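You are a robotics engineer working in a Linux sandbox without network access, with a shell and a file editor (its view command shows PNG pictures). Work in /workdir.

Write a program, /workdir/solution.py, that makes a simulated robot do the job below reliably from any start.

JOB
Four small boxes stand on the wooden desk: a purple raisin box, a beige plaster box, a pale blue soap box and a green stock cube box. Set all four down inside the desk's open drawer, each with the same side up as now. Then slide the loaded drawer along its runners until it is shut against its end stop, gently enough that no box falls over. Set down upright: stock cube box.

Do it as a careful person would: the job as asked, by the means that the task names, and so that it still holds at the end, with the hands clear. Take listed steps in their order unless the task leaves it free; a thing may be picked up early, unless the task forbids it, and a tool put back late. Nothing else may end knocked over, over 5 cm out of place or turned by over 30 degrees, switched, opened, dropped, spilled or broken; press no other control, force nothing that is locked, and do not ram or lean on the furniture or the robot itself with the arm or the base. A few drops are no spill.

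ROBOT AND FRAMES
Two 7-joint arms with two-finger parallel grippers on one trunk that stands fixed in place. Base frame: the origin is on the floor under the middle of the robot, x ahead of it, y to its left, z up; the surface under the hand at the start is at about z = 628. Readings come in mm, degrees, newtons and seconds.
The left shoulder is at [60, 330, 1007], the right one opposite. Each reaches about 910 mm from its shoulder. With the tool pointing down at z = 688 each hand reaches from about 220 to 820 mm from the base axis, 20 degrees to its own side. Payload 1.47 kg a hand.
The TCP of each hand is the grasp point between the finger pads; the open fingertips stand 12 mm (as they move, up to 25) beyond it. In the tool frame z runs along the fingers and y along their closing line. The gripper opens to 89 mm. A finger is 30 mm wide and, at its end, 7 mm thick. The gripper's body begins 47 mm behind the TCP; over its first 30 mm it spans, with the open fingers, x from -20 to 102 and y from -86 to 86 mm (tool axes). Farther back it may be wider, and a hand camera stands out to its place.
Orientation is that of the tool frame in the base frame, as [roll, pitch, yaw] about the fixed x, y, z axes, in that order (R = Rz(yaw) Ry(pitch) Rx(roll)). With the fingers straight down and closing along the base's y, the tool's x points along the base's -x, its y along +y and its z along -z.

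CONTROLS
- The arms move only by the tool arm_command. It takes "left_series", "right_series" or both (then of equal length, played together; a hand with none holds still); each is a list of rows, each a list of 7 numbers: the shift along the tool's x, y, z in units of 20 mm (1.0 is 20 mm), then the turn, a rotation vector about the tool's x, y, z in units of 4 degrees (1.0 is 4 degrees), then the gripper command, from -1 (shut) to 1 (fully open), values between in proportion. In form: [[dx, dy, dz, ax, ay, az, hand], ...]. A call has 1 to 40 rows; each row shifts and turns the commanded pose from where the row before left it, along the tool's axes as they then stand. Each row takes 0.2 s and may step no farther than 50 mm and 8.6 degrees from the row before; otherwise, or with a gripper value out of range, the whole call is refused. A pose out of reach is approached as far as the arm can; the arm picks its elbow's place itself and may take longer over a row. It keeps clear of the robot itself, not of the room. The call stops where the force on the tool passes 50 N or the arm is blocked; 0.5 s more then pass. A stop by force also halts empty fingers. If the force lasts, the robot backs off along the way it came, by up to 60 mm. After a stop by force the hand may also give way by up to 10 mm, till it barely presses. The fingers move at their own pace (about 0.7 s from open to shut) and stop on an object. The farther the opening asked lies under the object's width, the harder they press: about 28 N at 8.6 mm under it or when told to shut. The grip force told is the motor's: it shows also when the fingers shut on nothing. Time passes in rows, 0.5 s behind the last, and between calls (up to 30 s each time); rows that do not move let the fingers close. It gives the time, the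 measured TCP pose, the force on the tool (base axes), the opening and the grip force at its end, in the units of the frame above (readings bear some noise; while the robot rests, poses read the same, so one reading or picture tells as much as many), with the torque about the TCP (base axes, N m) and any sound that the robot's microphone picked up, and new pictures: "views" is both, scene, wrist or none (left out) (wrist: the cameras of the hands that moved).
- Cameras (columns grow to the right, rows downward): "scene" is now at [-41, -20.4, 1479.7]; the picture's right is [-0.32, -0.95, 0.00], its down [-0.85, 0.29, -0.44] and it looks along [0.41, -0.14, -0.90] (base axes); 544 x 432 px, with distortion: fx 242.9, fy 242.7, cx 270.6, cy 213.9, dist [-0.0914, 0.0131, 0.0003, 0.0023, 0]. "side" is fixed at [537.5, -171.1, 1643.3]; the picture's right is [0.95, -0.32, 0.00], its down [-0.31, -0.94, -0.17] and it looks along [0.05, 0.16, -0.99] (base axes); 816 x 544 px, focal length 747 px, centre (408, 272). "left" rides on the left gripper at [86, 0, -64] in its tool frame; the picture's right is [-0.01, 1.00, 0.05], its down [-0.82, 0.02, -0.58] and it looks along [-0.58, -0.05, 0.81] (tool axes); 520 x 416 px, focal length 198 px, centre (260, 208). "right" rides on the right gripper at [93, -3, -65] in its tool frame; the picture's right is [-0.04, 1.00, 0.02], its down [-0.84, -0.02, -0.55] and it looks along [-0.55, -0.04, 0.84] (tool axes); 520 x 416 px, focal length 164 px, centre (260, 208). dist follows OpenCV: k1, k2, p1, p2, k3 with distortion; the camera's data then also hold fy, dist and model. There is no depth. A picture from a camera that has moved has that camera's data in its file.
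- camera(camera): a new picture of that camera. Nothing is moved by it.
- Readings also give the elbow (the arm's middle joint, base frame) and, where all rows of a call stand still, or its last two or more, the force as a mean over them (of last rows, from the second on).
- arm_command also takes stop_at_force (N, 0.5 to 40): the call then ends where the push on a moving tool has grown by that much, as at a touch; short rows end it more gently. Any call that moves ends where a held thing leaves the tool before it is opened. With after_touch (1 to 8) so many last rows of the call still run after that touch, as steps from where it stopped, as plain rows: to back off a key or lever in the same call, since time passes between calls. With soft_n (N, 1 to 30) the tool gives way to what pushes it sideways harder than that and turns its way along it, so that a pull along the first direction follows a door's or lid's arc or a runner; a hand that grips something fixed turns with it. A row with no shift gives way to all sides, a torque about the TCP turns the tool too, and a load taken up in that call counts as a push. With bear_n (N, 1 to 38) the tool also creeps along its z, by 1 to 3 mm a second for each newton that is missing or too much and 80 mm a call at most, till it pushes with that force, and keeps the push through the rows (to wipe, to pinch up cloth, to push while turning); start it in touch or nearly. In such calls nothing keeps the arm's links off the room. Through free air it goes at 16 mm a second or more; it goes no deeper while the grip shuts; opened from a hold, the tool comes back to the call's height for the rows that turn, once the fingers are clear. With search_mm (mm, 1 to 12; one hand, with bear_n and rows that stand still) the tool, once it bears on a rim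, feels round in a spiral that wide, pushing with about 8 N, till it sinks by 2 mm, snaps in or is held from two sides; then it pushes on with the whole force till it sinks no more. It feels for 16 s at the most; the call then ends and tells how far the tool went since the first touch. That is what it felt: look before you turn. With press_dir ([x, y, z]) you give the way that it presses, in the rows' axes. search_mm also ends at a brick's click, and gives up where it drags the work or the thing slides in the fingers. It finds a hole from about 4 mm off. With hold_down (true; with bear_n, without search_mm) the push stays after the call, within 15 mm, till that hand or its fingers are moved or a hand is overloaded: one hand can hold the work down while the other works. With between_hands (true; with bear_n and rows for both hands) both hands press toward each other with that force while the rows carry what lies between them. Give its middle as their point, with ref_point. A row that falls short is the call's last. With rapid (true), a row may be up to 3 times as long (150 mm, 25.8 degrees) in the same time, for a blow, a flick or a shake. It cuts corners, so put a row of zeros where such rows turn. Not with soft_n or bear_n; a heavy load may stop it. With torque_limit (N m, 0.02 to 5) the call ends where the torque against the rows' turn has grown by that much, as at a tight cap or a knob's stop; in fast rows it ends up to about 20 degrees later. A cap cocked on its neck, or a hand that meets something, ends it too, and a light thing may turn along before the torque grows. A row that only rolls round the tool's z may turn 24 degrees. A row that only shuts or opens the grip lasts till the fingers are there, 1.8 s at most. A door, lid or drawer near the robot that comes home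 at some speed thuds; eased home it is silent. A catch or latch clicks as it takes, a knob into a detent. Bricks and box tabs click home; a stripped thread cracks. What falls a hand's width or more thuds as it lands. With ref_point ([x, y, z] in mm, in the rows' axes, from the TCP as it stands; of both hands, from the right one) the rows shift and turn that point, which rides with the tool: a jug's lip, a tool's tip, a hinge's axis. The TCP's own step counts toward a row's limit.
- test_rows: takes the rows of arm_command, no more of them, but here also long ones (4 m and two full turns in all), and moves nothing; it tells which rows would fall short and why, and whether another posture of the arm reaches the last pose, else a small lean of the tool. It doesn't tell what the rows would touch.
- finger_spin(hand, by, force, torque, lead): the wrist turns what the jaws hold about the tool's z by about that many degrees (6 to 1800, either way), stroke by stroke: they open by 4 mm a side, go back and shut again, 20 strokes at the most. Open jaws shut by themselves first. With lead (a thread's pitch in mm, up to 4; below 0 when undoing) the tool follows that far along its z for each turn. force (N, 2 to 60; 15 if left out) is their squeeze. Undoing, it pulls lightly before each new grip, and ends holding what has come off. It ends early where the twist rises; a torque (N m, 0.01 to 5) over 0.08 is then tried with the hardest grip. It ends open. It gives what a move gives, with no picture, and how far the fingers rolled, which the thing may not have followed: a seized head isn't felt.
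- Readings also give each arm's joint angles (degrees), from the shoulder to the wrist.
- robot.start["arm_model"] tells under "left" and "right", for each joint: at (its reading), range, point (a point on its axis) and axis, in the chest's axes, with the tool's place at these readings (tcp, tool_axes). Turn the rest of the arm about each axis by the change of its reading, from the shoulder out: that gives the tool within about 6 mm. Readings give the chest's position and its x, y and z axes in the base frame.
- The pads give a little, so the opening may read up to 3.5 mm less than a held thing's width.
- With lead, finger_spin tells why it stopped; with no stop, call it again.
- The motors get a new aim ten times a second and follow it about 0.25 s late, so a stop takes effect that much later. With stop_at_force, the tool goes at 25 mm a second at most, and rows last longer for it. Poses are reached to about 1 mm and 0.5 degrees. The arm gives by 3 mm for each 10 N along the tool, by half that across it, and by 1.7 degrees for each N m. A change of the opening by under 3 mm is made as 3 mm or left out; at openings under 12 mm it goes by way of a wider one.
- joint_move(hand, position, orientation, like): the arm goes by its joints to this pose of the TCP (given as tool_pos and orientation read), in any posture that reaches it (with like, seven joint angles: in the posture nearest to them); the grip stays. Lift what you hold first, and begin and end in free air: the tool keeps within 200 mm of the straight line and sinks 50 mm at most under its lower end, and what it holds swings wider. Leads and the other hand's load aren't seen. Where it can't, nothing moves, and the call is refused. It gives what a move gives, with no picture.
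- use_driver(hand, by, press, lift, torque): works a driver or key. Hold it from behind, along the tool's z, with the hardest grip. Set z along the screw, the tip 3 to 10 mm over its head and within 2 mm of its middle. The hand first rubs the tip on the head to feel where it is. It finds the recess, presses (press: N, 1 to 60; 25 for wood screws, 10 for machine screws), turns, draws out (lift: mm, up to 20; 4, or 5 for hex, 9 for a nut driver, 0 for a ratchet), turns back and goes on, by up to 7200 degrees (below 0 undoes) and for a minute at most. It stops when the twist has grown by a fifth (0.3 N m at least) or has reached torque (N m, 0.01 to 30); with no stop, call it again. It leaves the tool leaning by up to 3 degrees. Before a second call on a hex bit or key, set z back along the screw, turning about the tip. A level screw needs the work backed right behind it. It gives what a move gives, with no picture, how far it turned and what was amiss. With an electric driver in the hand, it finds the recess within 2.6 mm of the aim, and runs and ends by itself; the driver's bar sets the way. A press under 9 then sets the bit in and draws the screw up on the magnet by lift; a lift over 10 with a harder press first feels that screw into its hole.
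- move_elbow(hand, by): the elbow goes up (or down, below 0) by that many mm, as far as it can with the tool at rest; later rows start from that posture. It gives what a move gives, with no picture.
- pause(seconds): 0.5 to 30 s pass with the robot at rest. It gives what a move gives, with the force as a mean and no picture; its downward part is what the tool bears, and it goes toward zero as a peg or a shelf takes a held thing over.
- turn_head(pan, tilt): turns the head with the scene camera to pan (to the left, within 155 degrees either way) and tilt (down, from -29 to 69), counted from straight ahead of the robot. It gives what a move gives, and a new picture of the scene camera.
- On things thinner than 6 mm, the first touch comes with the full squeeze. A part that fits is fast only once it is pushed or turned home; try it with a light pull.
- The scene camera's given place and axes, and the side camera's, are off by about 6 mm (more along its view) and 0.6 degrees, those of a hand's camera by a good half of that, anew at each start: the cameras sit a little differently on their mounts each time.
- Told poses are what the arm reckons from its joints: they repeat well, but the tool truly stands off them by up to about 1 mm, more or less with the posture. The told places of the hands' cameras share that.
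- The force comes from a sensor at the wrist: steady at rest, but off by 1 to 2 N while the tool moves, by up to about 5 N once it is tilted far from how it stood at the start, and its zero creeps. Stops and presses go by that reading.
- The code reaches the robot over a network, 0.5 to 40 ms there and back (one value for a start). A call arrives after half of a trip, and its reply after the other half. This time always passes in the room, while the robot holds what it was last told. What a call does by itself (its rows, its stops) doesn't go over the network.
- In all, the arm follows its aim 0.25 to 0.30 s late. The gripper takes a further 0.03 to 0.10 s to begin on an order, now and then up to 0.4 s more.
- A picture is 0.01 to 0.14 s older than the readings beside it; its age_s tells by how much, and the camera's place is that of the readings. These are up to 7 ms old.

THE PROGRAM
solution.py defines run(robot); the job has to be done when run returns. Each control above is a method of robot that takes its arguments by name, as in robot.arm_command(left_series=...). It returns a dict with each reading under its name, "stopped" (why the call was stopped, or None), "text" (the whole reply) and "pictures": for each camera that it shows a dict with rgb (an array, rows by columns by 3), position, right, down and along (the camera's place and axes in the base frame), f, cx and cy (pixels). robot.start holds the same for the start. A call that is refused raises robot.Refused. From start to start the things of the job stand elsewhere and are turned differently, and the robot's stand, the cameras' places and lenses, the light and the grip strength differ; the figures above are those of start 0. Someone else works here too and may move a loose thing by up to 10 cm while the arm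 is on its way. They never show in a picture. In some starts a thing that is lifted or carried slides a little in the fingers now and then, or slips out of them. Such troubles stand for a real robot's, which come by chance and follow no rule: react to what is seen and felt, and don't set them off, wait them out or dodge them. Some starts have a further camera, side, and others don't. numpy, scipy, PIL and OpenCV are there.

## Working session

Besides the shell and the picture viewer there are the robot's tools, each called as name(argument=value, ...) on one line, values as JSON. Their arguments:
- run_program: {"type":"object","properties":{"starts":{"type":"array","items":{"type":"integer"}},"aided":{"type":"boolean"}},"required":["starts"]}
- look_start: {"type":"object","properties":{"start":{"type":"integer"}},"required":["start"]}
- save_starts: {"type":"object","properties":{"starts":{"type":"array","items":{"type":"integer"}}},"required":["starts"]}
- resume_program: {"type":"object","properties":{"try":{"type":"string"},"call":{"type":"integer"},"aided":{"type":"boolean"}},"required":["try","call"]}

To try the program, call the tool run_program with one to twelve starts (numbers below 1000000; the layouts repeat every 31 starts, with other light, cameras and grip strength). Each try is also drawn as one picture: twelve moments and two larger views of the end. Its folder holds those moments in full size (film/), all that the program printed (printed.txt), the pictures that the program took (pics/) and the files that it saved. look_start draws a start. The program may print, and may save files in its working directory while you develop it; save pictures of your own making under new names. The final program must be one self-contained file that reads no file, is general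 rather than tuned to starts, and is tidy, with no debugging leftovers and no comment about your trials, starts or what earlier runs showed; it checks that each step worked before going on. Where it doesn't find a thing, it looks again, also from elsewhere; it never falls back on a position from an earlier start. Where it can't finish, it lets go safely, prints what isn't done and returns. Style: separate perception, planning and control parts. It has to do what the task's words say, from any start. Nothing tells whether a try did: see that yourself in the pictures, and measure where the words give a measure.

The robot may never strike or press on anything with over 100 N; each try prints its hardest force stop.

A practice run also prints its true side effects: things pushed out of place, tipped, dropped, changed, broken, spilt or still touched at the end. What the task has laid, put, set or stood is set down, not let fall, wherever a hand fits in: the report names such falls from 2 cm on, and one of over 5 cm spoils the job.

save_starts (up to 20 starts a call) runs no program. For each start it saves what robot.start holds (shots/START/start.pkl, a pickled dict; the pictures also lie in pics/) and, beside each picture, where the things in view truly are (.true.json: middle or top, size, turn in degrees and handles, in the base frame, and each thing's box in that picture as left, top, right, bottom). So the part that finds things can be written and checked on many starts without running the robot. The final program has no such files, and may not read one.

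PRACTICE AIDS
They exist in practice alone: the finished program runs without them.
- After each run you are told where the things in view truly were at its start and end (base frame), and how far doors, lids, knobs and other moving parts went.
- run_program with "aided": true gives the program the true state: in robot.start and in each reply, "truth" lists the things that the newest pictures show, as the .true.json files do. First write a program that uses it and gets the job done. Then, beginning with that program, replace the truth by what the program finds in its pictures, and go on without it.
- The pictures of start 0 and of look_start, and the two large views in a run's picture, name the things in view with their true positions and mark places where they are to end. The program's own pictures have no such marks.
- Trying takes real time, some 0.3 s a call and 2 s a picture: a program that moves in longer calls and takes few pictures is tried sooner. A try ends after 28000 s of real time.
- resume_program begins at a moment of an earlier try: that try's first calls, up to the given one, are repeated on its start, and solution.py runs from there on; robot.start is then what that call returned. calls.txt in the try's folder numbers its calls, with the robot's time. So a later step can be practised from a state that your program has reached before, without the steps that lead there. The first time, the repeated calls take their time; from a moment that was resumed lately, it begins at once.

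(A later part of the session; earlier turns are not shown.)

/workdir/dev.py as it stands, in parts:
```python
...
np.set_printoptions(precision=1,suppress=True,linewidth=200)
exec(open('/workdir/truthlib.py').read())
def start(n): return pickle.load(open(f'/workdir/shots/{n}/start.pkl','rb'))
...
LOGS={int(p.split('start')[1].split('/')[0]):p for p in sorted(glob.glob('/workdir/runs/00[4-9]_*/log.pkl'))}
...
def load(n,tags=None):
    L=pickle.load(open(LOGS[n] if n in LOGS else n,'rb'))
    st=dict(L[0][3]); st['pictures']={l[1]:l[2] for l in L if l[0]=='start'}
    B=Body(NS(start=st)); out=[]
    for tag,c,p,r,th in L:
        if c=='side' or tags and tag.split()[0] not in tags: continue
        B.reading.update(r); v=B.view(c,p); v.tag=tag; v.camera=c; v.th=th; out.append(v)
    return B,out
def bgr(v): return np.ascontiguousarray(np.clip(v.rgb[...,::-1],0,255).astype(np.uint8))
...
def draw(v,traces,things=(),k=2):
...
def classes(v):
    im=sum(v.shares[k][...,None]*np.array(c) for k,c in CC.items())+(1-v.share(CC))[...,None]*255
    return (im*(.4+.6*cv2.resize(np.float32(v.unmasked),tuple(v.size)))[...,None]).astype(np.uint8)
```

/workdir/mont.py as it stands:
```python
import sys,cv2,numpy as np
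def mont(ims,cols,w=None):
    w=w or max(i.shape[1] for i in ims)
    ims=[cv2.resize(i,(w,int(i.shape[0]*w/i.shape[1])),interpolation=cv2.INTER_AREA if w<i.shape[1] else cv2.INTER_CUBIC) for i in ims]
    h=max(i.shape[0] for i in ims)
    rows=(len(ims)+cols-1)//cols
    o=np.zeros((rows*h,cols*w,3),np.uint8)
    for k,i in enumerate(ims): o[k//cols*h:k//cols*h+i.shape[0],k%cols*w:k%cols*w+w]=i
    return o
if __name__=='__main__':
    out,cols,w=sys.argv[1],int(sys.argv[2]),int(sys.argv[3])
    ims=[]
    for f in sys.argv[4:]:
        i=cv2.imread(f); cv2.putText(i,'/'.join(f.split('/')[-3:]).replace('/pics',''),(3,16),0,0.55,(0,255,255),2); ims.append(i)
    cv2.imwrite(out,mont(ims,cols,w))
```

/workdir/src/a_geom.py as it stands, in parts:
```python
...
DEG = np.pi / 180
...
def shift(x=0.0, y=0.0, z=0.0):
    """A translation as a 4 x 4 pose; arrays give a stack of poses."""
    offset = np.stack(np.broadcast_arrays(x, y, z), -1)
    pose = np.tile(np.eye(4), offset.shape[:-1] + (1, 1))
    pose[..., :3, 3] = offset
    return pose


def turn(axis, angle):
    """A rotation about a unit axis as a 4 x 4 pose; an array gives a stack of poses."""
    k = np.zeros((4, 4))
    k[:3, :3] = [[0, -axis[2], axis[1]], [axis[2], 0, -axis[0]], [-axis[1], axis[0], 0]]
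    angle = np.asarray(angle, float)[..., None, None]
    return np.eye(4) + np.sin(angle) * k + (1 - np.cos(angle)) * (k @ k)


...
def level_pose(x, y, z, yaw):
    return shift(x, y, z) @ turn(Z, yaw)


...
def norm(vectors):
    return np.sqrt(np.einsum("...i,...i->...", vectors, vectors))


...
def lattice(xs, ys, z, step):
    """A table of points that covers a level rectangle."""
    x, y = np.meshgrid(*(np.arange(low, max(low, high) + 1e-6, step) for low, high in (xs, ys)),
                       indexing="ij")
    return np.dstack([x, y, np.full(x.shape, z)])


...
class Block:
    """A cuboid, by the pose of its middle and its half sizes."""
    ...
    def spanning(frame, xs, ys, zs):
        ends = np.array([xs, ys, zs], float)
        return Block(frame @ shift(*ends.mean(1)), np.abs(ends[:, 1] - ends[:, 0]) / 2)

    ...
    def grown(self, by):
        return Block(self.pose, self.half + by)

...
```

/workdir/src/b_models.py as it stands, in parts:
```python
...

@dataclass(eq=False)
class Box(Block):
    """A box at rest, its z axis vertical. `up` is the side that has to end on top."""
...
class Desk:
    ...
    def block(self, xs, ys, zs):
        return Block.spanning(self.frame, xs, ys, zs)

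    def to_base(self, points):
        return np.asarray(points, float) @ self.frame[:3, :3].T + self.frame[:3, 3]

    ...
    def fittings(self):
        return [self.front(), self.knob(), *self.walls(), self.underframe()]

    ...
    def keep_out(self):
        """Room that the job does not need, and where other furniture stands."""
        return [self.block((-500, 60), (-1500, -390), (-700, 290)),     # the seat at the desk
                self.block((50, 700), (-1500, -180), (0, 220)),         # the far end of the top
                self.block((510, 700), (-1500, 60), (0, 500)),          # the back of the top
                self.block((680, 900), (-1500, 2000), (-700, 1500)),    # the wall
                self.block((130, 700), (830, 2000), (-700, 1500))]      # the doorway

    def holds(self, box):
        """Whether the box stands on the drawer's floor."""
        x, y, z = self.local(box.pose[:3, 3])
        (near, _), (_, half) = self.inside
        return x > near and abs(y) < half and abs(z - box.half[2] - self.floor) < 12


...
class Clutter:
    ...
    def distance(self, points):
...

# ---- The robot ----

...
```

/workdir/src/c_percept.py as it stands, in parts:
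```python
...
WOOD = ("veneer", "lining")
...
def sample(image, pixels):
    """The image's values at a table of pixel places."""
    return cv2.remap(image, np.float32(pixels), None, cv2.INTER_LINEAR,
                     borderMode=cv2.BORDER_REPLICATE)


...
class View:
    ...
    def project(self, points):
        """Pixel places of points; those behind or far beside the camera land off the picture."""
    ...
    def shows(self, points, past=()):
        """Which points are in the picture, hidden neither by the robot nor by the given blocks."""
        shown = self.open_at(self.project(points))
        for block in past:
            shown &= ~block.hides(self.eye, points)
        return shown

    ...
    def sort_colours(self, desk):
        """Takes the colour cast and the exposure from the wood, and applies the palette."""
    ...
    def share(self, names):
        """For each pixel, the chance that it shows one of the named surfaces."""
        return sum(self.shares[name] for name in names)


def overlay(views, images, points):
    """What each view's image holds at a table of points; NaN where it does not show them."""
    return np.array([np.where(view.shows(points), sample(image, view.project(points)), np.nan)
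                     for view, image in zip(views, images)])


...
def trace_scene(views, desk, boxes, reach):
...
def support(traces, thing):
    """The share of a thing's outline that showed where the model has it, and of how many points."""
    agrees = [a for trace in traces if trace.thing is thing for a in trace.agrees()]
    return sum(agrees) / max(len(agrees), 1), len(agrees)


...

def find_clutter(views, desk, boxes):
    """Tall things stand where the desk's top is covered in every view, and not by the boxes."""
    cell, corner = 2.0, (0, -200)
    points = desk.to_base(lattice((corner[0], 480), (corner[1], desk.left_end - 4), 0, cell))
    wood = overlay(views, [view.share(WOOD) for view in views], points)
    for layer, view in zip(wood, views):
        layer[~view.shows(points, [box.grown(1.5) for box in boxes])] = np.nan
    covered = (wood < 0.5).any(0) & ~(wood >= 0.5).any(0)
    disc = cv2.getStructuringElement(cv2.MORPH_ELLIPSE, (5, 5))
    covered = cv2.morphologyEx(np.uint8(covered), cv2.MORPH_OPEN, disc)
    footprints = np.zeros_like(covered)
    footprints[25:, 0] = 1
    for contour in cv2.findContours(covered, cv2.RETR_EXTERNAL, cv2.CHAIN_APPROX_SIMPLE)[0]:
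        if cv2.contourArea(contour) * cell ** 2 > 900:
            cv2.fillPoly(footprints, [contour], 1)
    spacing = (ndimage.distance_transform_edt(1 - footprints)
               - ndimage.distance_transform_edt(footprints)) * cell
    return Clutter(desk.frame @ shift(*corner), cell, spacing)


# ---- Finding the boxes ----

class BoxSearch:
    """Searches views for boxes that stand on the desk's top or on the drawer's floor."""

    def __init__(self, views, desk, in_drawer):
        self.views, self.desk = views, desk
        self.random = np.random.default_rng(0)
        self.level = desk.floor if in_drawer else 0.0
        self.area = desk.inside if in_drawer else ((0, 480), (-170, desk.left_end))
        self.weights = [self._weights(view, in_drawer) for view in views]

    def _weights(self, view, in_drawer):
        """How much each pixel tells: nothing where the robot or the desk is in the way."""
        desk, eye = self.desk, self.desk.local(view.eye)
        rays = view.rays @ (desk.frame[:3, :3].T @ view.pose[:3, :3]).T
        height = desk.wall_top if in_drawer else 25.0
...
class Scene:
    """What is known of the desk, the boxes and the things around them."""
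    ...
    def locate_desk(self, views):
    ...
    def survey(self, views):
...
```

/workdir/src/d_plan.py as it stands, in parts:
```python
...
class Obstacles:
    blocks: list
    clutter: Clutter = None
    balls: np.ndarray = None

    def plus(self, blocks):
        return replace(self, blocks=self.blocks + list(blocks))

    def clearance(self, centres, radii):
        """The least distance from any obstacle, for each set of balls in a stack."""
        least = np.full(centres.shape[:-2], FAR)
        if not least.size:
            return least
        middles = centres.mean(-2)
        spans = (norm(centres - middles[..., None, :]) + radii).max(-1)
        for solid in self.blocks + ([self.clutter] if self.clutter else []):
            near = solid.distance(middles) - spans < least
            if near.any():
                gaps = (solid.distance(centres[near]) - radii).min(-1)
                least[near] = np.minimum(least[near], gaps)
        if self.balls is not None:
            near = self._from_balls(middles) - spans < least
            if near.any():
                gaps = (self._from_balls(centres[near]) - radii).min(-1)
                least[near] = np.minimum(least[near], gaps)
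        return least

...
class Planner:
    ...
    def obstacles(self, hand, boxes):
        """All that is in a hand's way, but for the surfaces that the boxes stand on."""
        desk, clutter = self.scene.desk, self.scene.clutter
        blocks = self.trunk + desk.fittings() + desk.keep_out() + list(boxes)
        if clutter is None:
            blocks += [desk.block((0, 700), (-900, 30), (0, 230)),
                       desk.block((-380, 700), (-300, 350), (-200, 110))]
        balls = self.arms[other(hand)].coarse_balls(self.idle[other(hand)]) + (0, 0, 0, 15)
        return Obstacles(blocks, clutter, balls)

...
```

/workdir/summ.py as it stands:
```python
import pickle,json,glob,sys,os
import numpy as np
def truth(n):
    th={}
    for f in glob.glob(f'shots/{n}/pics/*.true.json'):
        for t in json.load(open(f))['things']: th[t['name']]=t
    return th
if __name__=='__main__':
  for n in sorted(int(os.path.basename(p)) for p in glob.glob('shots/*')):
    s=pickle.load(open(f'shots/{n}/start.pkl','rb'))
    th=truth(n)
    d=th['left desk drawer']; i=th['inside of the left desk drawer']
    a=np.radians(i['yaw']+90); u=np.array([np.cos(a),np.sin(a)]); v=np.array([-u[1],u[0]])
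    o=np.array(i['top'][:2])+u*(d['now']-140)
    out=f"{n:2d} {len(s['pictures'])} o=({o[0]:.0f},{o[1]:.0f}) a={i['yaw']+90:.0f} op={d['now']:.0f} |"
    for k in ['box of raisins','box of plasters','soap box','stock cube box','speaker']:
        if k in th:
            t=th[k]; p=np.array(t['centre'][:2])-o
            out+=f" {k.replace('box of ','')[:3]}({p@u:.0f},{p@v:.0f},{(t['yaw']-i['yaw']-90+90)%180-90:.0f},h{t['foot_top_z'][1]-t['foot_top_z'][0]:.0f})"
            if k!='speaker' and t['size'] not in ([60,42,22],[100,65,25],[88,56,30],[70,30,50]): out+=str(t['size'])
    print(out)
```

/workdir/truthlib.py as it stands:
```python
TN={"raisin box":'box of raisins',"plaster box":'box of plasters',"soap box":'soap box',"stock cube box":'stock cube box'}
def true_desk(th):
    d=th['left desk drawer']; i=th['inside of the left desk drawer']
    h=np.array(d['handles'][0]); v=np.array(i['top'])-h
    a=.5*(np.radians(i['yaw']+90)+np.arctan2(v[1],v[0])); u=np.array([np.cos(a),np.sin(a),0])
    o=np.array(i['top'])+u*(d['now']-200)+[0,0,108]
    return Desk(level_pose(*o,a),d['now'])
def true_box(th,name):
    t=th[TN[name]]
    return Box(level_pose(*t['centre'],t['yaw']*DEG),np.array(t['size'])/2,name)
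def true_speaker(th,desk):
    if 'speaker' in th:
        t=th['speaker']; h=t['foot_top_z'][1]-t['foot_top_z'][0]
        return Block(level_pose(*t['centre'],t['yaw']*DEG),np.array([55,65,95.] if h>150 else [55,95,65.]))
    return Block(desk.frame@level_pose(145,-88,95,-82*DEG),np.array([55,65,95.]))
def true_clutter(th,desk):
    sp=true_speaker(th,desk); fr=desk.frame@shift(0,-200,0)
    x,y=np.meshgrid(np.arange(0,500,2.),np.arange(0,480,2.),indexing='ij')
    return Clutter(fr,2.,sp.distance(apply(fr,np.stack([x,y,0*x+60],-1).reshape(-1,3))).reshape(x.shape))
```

View /workdir/start0/pics/000_side.png

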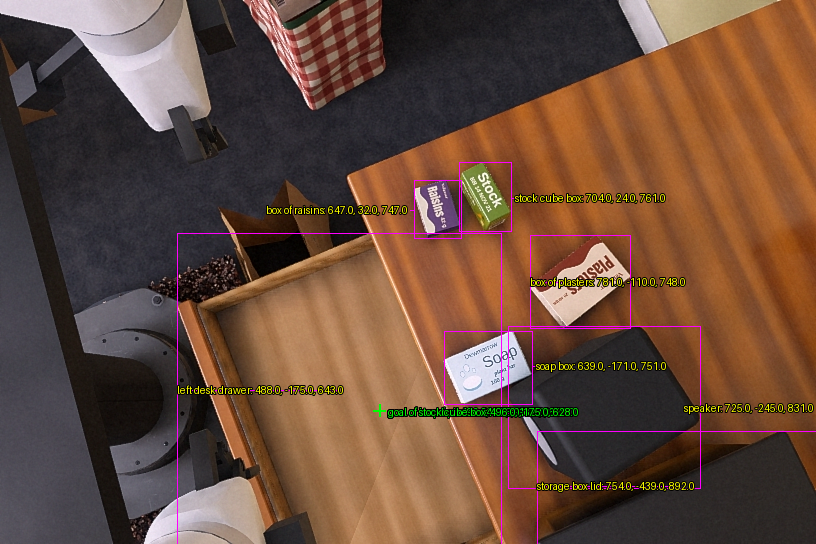

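```bash
cd /workdir && cat > t15.py <<'E'
from dev import *
M=[]
for n in (map(int,sys.argv[1:]) if sys.argv[1:] else LOGS):
    B,vs=load(n,['start','sv']); th=vs[-1].th; t=true_desk(th); S=Scene()
    S.locate_desk(vs[:3]); S.survey(vs[3:])
    pts=S.desk.to_base(lattice((0,480),(-200,S.desk.left_end-4),0,2.))
    ims=[np.where(v.shows(pts)[...,None],sample(bgr(v),v.project(pts)),np.nan) for v in vs[3:]]
    im=np.nan_to_num(np.nanmean(ims,0)).astype(np.uint8).copy()
    im=cv2.resize(im,None,fx=1.6,fy=1.6)
    def cont(m,c): 
        m=cv2.resize(np.float32(m),im.shape[1::-1])
        cv2.drawContours(im,cv2.findContours(np.uint8(m<0),cv2.RETR_LIST,1)[0],-1,c,1)
    cont(S.clutter.distance(pts+10*Z),(0,0,255)); cont(true_speaker(th,t).distance(pts+60*Z),(0,255,0))
    for b in S.boxes.values(): cont(b.distance(pts+b.half[2]*Z),(255,255,0))
    cv2.putText(im,str(n),(5,20),0,.7,(255,255,255),2); M.append(im)
cv2.imwrite('v/clut.png',mont(M[:12],4))
E
python t15.py 2>&1 | grep -v Warn | grep -v nanmean
```

```text
(no output)
```

View /workdir/v/clut.png

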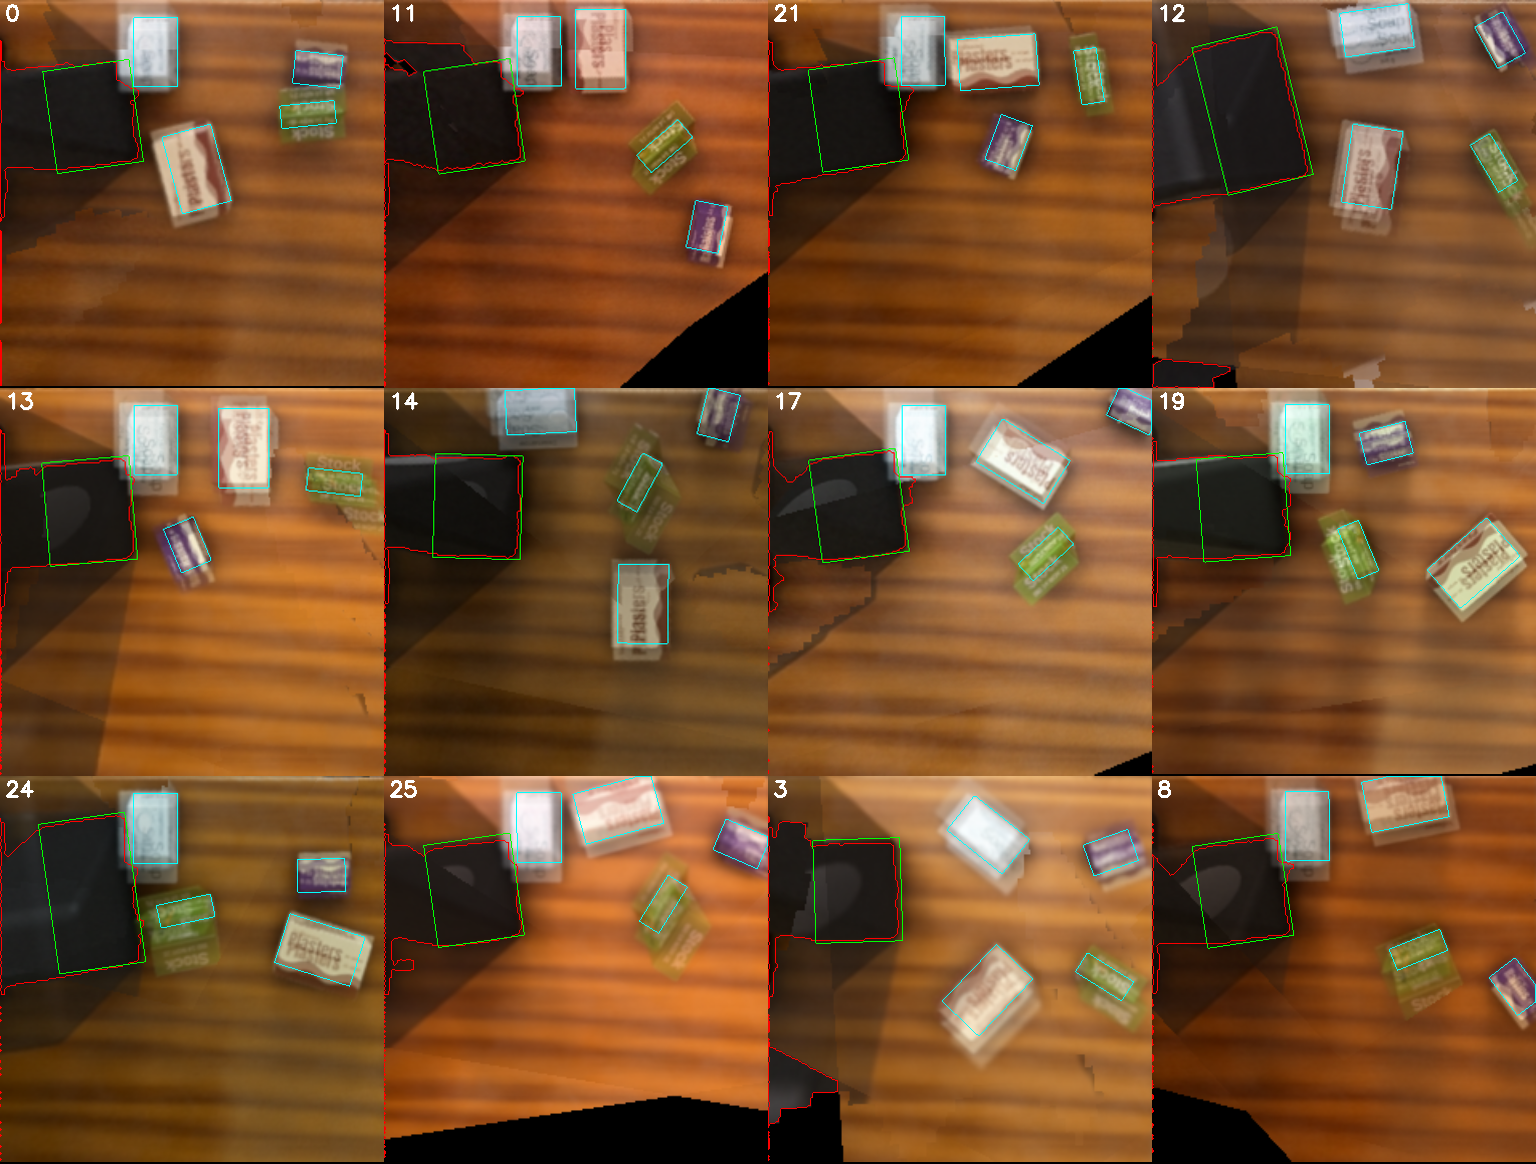

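```bash
cd /workdir && cat > t16.py <<'E'
from dev import *
M=[]
for n in (map(int,sys.argv[1:]) if sys.argv[1:] else LOGS):
    B,vs=load(n,['start','sv']); th=vs[-1].th; t=true_desk(th); S=Scene()
    S.locate_desk(vs[:3]); S.survey(vs[3:])
    pts=S.desk.to_base(lattice((0,260),(-120,60),0,.5))
    ims=[np.where(v.shows(pts)[...,None],sample(bgr(v),v.project(pts)),np.nan) for v in vs[3:]]
    im=np.nan_to_num(np.nanmax(ims,0)).astype(np.uint8).copy()
    def cont(m,c): 
        cv2.drawContours(im,cv2.findContours(np.uint8(m<0),cv2.RETR_LIST,1)[0],-1,c,1)
    a=S.clutter.distance(pts+10*Z); b_=true_speaker(th,t).distance(pts+60*Z)
    cont(a,(0,0,255)); cont(b_,(0,255,0))
    ring=(b_>3)&(b_<12)
    print(n,np.percentile((a-b_)[ring],[0,10,50,90,100]))
    for b in S.boxes.values(): cont(b.distance(pts+b.half[2]*Z),(255,255,0))
    cv2.putText(im,str(n),(5,20),0,.7,(255,255,255),2); M.append(im)
cv2.imwrite('v/clut.png',mont(M[:10],5)[::1,::1])
E
python t16.py 2>&1 | grep -v Warn | grep -v nanmax
```

```text
0 [-7.8 -0.6  4.7 11.5 18.4]
11 [-30.5  -8.3   3.8   9.5  14.1]
21 [-16.7  -3.8   1.3  11.1  16. ]
12 [-45.1   1.4   5.    6.8  10.7]
13 [-5.5  1.6  4.4  7.6 10.7]
14 [ 1.4  2.7  4.7  6.8 11.2]
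17 [-17.6  -8.8   2.8   5.5   9.7]
19 [-8.3 -3.4  3.8  8.1 10.3]
24 [-6.7 -2.7  3.4  7.8 10.5]
25 [-5.1 -0.9  3.8  8.4 12.5]
3 [ 2.9  3.8  6.9 10.2 13.4]
8 [-14.1  -0.    4.8   7.1   9.8]
9 [ 2.3  3.2  5.3  7.7 10.3]
```

View /workdir/v/clut.png

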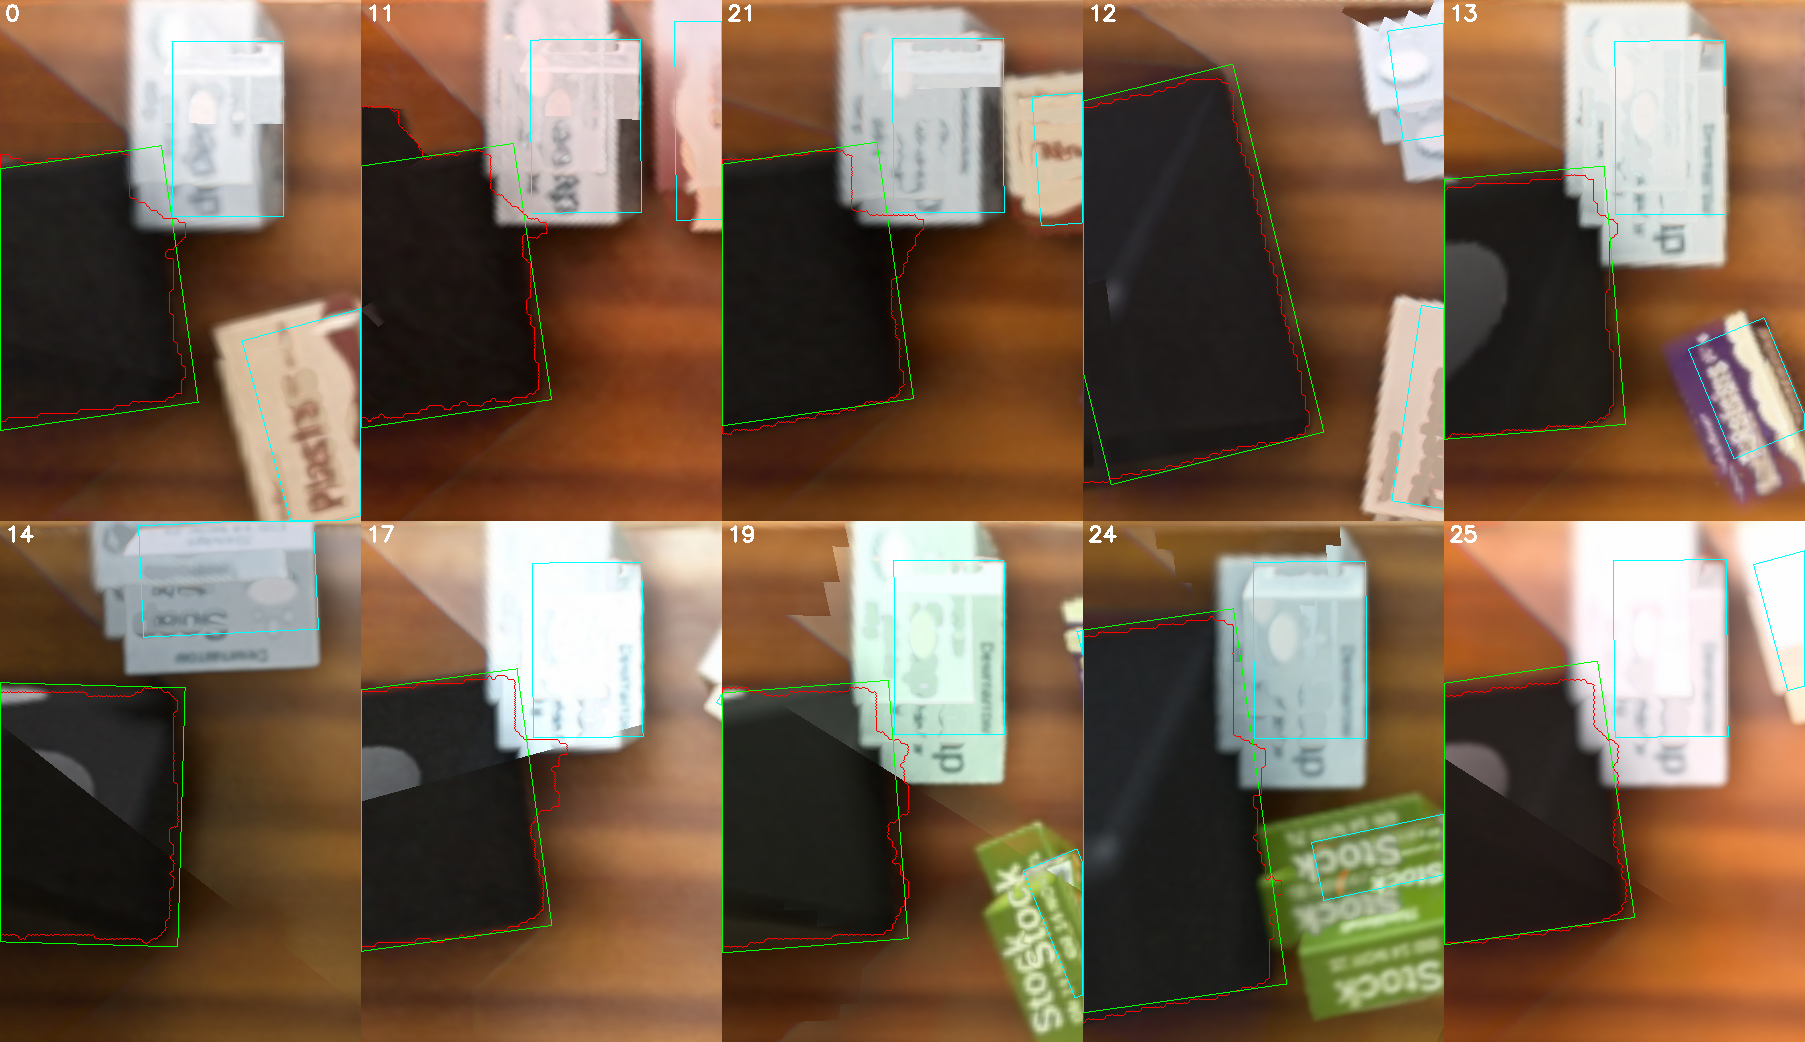

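```bash
cd /workdir && cp -r src src_bak1 && python - <<'E'
import re
p='src/c_percept.py'; s=open(p).read()
a=s.index('def find_clutter'); b=s.index('# ---- Finding the boxes')
s=s[:a]+'''def find_clutter(views, desk, boxes):
    """Blocks for the tall things, which stand where no view shows the desk's top or a box."""
    cell, height, margin = 2.0, 200.0, 4.0
    table = lattice((0, 480), (-200, desk.left_end - 4), 0, cell)
    points = desk.to_base(table)
    wood = overlay(views, [view.share(WOOD) for view in views], points)
    for layer, view in zip(wood, views):
        layer[~view.shows(points, [box.grown(3) for box in boxes])] = np.nan
    bare = (wood >= 0.5).any(0)
    covered = (wood < 0.5).any(0) & ~bare
    blocks = []
    while (depth := ndimage.distance_transform_edt(np.pad(covered, 1))[1:-1, 1:-1]).max() > 8:
        seed = np.unravel_index(depth.argmax(), depth.shape)
        yaw, ranges = best_rectangle(np.float32(covered) - bare - 0.05, seed)
        xs, ys = cell * ranges + (-margin, margin)
        blocks.append(Block.spanning(desk.frame @ level_pose(*table[seed], yaw), xs, ys, (0, height)))
        covered &= blocks[-1].distance(points + Z) > 0
    return blocks


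def best_rectangle(evidence, seed):
    """The turn and the ranges, in cells from the seed, of the rectangle with most evidence."""
    reach, fits = 120, []
    offsets = lattice((-reach, reach), (-reach, reach), 0, 1)
    evidence = np.pad(evidence, 1, constant_values=-0.05)
    for yaw in np.arange(90) * DEG:
        turned = sample(evidence.T, offsets @ turn(Z, yaw)[:2, :3].T + seed + 1)
        ranges = reach + np.array([(-5, 5), (-5, 5)])
        for axis in (0, 1, 0, 1):
            running = np.moveaxis(turned, axis, 0)[:, slice(*ranges[1 - axis])].sum(1).cumsum()
            ranges[axis] = running[:reach].argmin() + 1, running[reach:].argmax() + reach + 1
        fits.append((np.ptp(running[ranges[1] - 1]), yaw, ranges - reach - 0.5))
    return max(fits)[1:]


'''+s[b:]
open(p,'w').write(s)
p='src/b_models.py'; s=open(p).read()
a=s.index('@dataclass\nclass Clutter'); b=s.index('# ---- The robot')
s=s[:a]+s[b:]
open(p,'w').write(s)
p='src/d_plan.py'; s=open(p).read()
s=s.replace("    clutter: Clutter = None\n","").replace("for solid in self.blocks + ([self.clutter] if self.clutter else []):","for solid in self.blocks:")
s=s.replace('''        desk, clutter = self.scene.desk, self.scene.clutter
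        blocks = self.trunk + desk.fittings() + desk.keep_out() + list(boxes)
        if clutter is None:
            blocks += [desk.block((0, 700), (-900, 30), (0, 230)),
                       desk.block((-380, 700), (-300, 350), (-200, 110))]
''','''        desk = self.scene.desk
        blocks = self.trunk + desk.fittings() + desk.keep_out() + self.scene.clutter + list(boxes)
''').replace("Obstacles(blocks, clutter, balls)","Obstacles(blocks, balls)")
open(p,'w').write(s)
p='src/b_models.py'; s=open(p).read()
s=s.replace('''    def holds(self, box):''','''    def unexplored(self):
        """Room where things may stand, for as long as it has not been looked over."""
        return [self.block((0, 700), (-900, 30), (0, 230)),
                self.block((-380, 700), (-300, 350), (-200, 110))]

    def holds(self, box):''')
open(p,'w').write(s)
s=open('truthlib.py').read()
s=s[:s.index('def true_clutter')]+"def true_clutter(th,desk): return [true_speaker(th,desk)]\n"
open('truthlib.py','w').write(s)
E
sed -i 's/a=S.clutter.distance(pts+10\*Z)/a=np.min([c.distance(pts+60*Z) for c in S.clutter],0)/; s/lattice((0,260),(-120,60),0,.5)/lattice((0,480),(-200,280),0,1.25)/; s/ring=(b_>3)&(b_<12)/ring=(b_>3)\&(b_<12)\&(S.desk.local(pts)[...,1]>-80)/; s/mont(M\[:10\],5)/mont(M[:12],4)/' t16.py; python t16.py 2>&1 | grep -v Warn | grep -v nanmax
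```

```text
0 [-5.9 -4.6 -2.   2.5  4. ]
11 [-23.  -18.2  -7.6   6.7  10.3]
21 [-8.5 -8.  -2.5 -0.6 -0.2]
12 [-0.9 -0.4  1.9  3.2  3.7]
13 [-3.  -2.9  0.7  1.   1.3]
14 [-0.7 -0.5  0.1  1.1  1.2]
17 [-5.6 -4.9 -3.3 -0.3  0.3]
19 [-7.5 -6.5 -3.  -1.4 -0.8]
24 [-5.9 -4.8 -2.4  0.7  1.6]
25 [-10.4  -8.6  -3.8   7.2   9.2]
3 [-1.5 -0.8  2.8  4.7  5.3]
8 [-4.  -3.  -0.   2.3  3.3]
9 [-0.2  0.1  0.6  1.5  1.8]
```

View /workdir/v/clut.png

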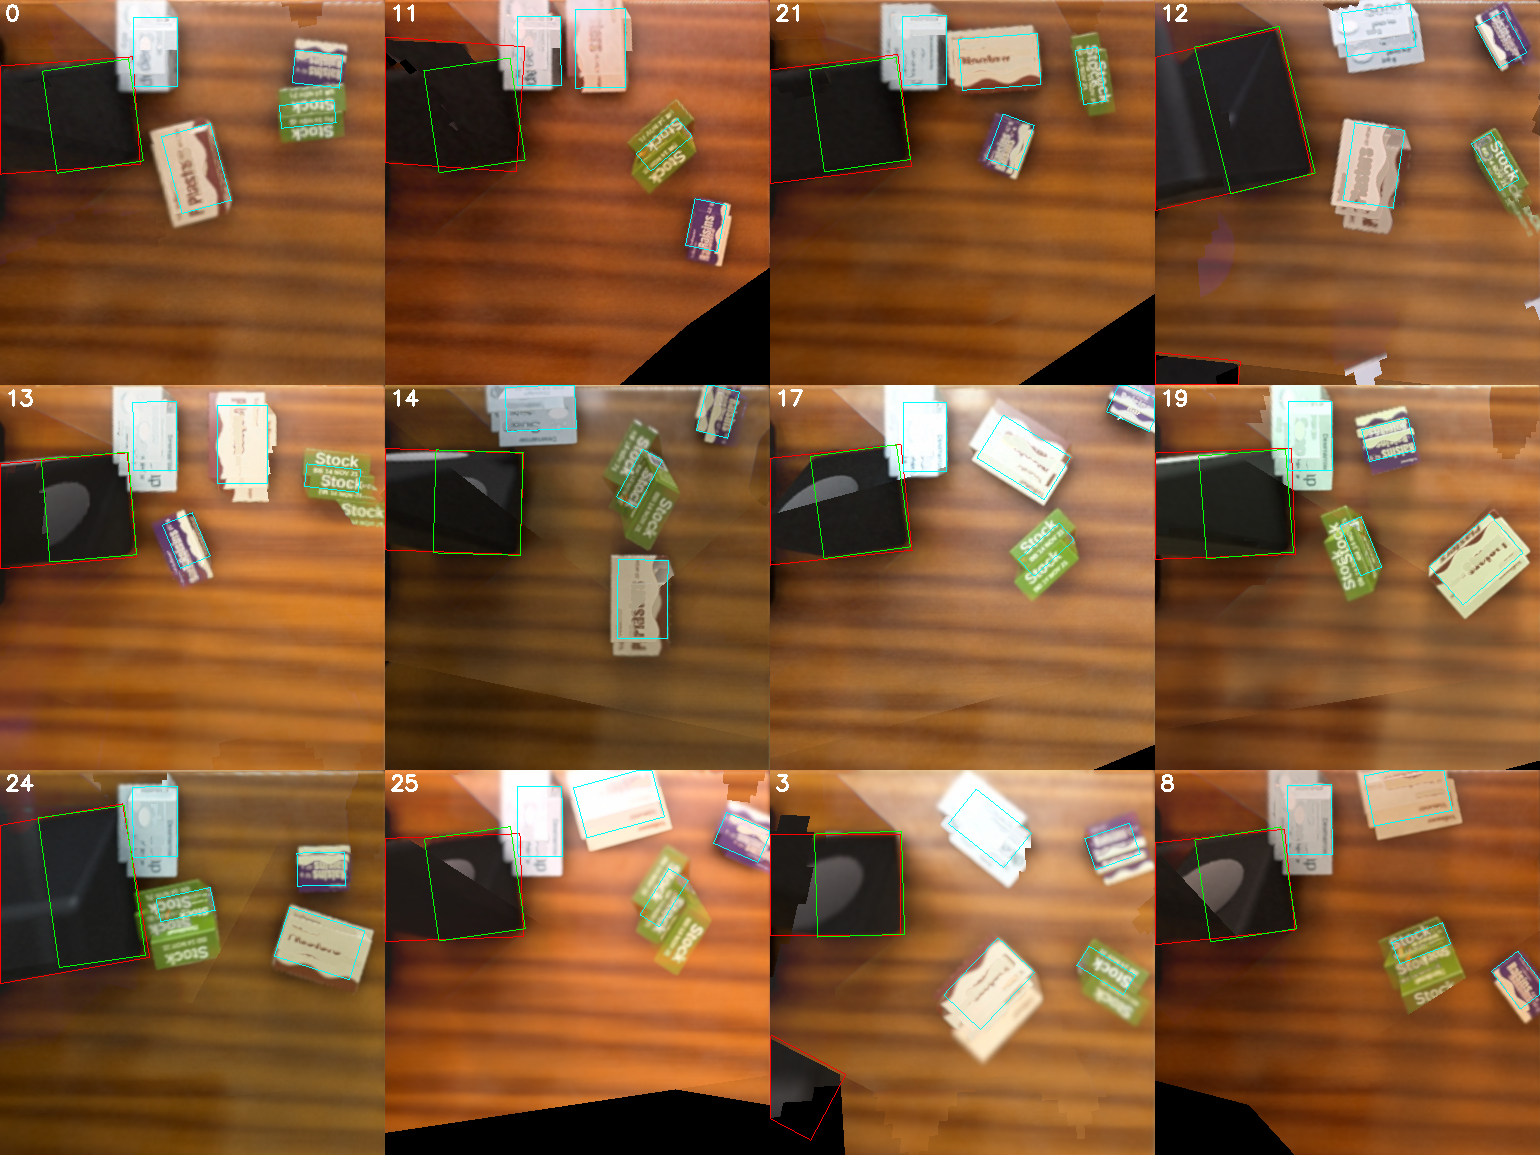

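```bash
cd /workdir && python - <<'E'
p='src/c_percept.py'; s=open(p).read()
s=s.replace('''    blocks = []
    while (depth''','''    trust = np.clip((table[..., 1] + 110) / 50, 0.03, 1)    # the far side is seen at a slant only
    blocks = []
    while (depth''').replace("best_rectangle(np.float32(covered) - bare - 0.05, seed)","best_rectangle(trust * (1.0 * covered - bare - 0.05), seed)")
open(p,'w').write(s)
E
python t16.py 2>&1 | grep -v Warn | grep -v nanmax
```

```text
0 [-4.7 -3.7 -1.2  1.8  2.9]
11 [-4.7 -3.6 -1.3  0.7  1.6]
21 [-8.4 -6.9 -3.6 -0.4  1. ]
12 [-1.4 -1.4  2.2  2.4  2.4]
13 [-3.3 -2.9 -1.4  0.6  1.1]
14 [-2.1 -1.7 -0.8  0.9  1.5]
17 [-12.2  -9.6  -3.3   0.    1.3]
19 [-9.6 -7.7 -1.6  1.   1.9]
24 [-6.  -5.4 -1.8 -0.2  0.2]
25 [-8.5 -7.  -3.6  3.4  4.9]
3 [-0.9 -0.8  3.2  3.5  4.5]
8 [-5.2 -3.7 -0.4  2.3  3. ]
9 [-2.2 -1.6 -0.3  2.2  3. ]
```

```bash
cd /workdir && cat > t17.py <<'E'
from dev import *
rng=np.random.default_rng(0)
for n in (map(int,sys.argv[1:]) if sys.argv[1:] else LOGS):
    B,vs=load(n,['start','sv','hover','placed','check']); th=vs[5].th; t=true_desk(th); S=Scene()
    S.locate_desk(vs[:3]); S.survey([v for v in vs if v.tag=='sv'])
    o=f'{n:2d} '
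    for v in vs:
        k=v.tag.split()[0]
        if k in('start','sv'): continue
        v.sort_colours(S.desk)
        boxes={}
        for name in TN:
            tb=true_box(v.th,name)
            boxes[name]=S.boxes[name] if norm(tb.middle-S.boxes[name].middle)<5 else tb
        tr=trace_scene([v],S.desk,list(boxes.values()),4)
        for name in ([v.tag.split(' ',1)[1]] if k!='check' else TN):
            s,c=support(tr,boxes[name]); w=[]
            for d in (6,25):
              ww=[]
              for a in range(4):
                b=replace(boxes[name],pose=shift(d*np.cos(a*1.57+n),d*np.sin(a*1.57+n))@boxes[name].pose)
                ww.append(support(trace_scene([v],S.desk,[b]+[x for x in boxes.values() if x.name!=name],4),b)[0])
              w.append(max(ww))
            o+=f'{k[0]}{name[:2]} {s:.2f}/{c}({w[0]:.1f},{w[1]:.1f}) '.replace('0.','.')
    print(o)
E
python t17.py
```

```text
 0 hra 1.00/42(.5,.3) pra 1.00/23(.6,.3) hst .89/44(.6,.1) pst .73/44(.5,.4) hso 1.00/45(.5,.3) pso .86/44(.5,.3) hpl .59/41(.5,.2) ppl .74/38(.7,.3) cra .96/27(.7,.4) cpl 1.00/36(.5,.5) cso .76/38(.7,.5) cst .91/22(.9,.7) 
11 hra .69/42(.3,.0) pra 1.00/25(.7,.3) hst .61/44(.1,.1) pst .91/34(.7,.3) hso 1.00/44(.5,.3) pso .88/33(.6,.4) hpl .39/38(.4,.3) ppl .87/39(.3,.0) cra .92/26(.8,.6) cpl 1.00/37(.1,.0) cso .76/37(.8,.3) cst .70/30(.6,.4) 
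21 hst 1.00/52(.5,.0) pst .98/50(.5,.1) hra 1.00/36(.4,.0) pra 1.00/36(.0,.0) hpl 1.00/36(.4,.0) ppl 1.00/36(.0,.0) hso 1.00/36(.5,.0) pso 1.00/34(.5,.0) cra .96/28(.4,.0) cpl 1.00/36(.1,.0) cso 1.00/39(.5,.3) cst 1.00/29(.8,.0) 
12 hra .79/42(.4,.0) pra 1.00/40(.0,.0) hso 1.00/44(.2,.0) hso 1.00/49(.2,.0) pso 1.00/44(.2,.0) hst .97/36(.3,.0) pst .94/36(.4,.0) hpl 1.00/36(.2,.0) hpl 1.00/36(.1,.0) ppl 1.00/36(.5,.0) hpl .68/34(.6,.1) ppl .88/40(.1,.0) hpl .90/39(.0,.0) ppl .98/41(.2,.0) cra .00/0(.0,.0) cpl 1.00/37(.2,.0) cso .90/39(.1,.0) cst 1.00/26(.7,.3) 
13 hpl .64/42(.2,.0) ppl .70/40(.2,.0) hso 1.00/47(.3,.0) pso .98/44(.4,.0) hst .78/46(.1,.1) pst .80/45(.2,.1) hra .92/36(.4,.3) pra 1.00/36(.0,.0) cra .91/35(.2,.0) cpl 1.00/36(.5,.0) cso .90/39(.5,.0) cst .58/31(.8,.0) 
14 hra .81/43(.0,.0) hra .98/42(.0,.1) pra 1.00/27(.1,.0) hst .76/42(.2,.0) pst .94/18(.3,.0) hso 1.00/36(.0,.0) pso 1.00/36(.0,.0) hpl 1.00/36(.0,.2) ppl .79/33(.2,.0) cra .89/37(.4,.0) cpl 1.00/36(.4,.1) cso 1.00/36(.0,.0) cst .61/33(.2,.0) 
17 hra .98/43(.0,.0) pra .67/42(.0,.0) hpl .52/42(.2,.0) ppl .63/38(.3,.0) hst .67/46(.5,.0) pst .80/44(.1,.0) hso .98/44(.2,.0) pso 1.00/44(.2,.0) cra 1.00/38(.4,.0) cpl 1.00/36(.4,.0) cso .95/38(.4,.0) cst .88/34(.4,.0) 
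19 hra .88/43(.4,.5) pra .71/42(.4,.0) hst .91/46(.5,.0) pst .73/44(.7,.0) hso 1.00/50(.5,.0) pso .98/44(.4,.0) hpl .71/41(.2,.2) ppl .47/38(.4,.0) cra .59/32(.6,.3) cpl .65/37(.5,.2) cso .50/36(1.0,.3) cst .69/29(.6,.2) 
24 hra .92/38(.1,.0) pra .87/38(.5,.0) hst .28/54(.7,.2) pst .30/54(.4,.0) hpl .92/36(.0,.1) ppl .92/36(.5,.1) hso 1.00/46(.4,.0) pso 1.00/44(.3,.0) cra .81/31(.6,.0) cpl .95/39(.5,.2) cso 1.00/39(.4,.0) cst .93/27(.3,.0) 
25 hra .88/41(.5,.0) pra .67/42(.6,.1) hst .61/44(.4,.0) pst .89/44(.4,.0) hpl .56/36(.2,.0) ppl 1.00/36(.5,.0) hso .94/36(.4,.0) pso 1.00/36(.5,.0) cra .96/27(.6,.0) cpl .58/36(.7,.1) cso .78/36(.6,.0) cst .88/26(.7,.0) 
 3 hra .90/42(.1,.0) pra .95/41(.4,.0) hso 1.00/43(.2,.0) pso .98/42(.3,.0) hst .80/44(.4,.0) pst .86/44(.5,.0) hpl .75/40(.2,.0) ppl .67/42(.4,.0) hpl .78/41(.4,.0) ppl .69/42(.4,.2) hpl .46/35(.6,.0) ppl .69/42(.4,.1) hpl .59/37(.5,.2) ppl .50/36(.5,.1) hpl .31/35(.4,.0) ppl .46/28(.4,.0) cra .00/0(.0,.0) cpl .89/37(.5,.0) cso .92/37(.5,.0) cst .88/32(.4,.1) 
 8 hpl .93/42(.1,.1) ppl .70/40(.5,.3) hso 1.00/36(.0,.0) pso 1.00/36(.5,.4) hst .74/54(.3,.0) pst .97/38(.2,.0) hra .97/36(.4,.0) hra .97/36(.2,.0) pra 1.00/36(.4,.0) cra .96/28(.7,.1) cpl .89/36(.5,.4) cso .97/36(.6,.5) cst .94/31(.6,.0) 
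 9 hra .72/43(.3,.0) pra 1.00/25(.3,.0) hso 1.00/44(.1,.0) hso 1.00/44(.3,.0) pso .98/42(.2,.0) hst .65/46(.1,.1) pst .83/35(.3,.0) hpl .55/42(.4,.1) ppl .97/40(.2,.0) hpl .95/40(.2,.0) ppl .97/37(.2,.0) hpl .64/42(.4,.0) ppl .90/41(.2,.0) hpl .90/42(.2,.0) ppl .89/38(.2,.0) cra 1.00/36(.5,.0) cpl 1.00/34(.2,.0) cso 1.00/37(.3,.0) cst .00/0(.0,.0) 
```

```bash
cd /workdir && cat > t18.py <<'E'
from dev import *
M=[]
for n,tag in [(24,'hover stock'),(11,'hover pla'),(17,'hover pla'),(0,'hover pla'),(19,'placed pla'),(25,'hover sto'),(11,'hover rai'),(19,'check')]:
    B,vs=load(n,['start','sv','hover','placed','check']); S=Scene()
    S.locate_desk(vs[:3]); S.survey([v for v in vs if v.tag=='sv'])
    v=[v for v in vs if v.tag.startswith(tag)][0]; v.sort_colours(S.desk)
    boxes=[S.boxes[k] if norm(true_box(v.th,k).middle-S.boxes[k].middle)<5 else true_box(v.th,k) for k in TN]
    tr=trace_scene([v],S.desk,boxes,4)
    b=[b for b in boxes if b.name.startswith((tag+' so').split()[1])][0]
    c=np.clip(v.project(b.middle),[95,95],v.size-95).astype(int)*2
    cut=lambda im:im[c[1]-190:c[1]+190,c[0]-190:c[0]+190]
    M+=[cut(draw(v,tr)),cut(cv2.resize(classes(v),None,fx=2,fy=2))]
cv2.imwrite('v/a.png',mont(M,4))
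E
python t18.py
```

```text
(no output)
```

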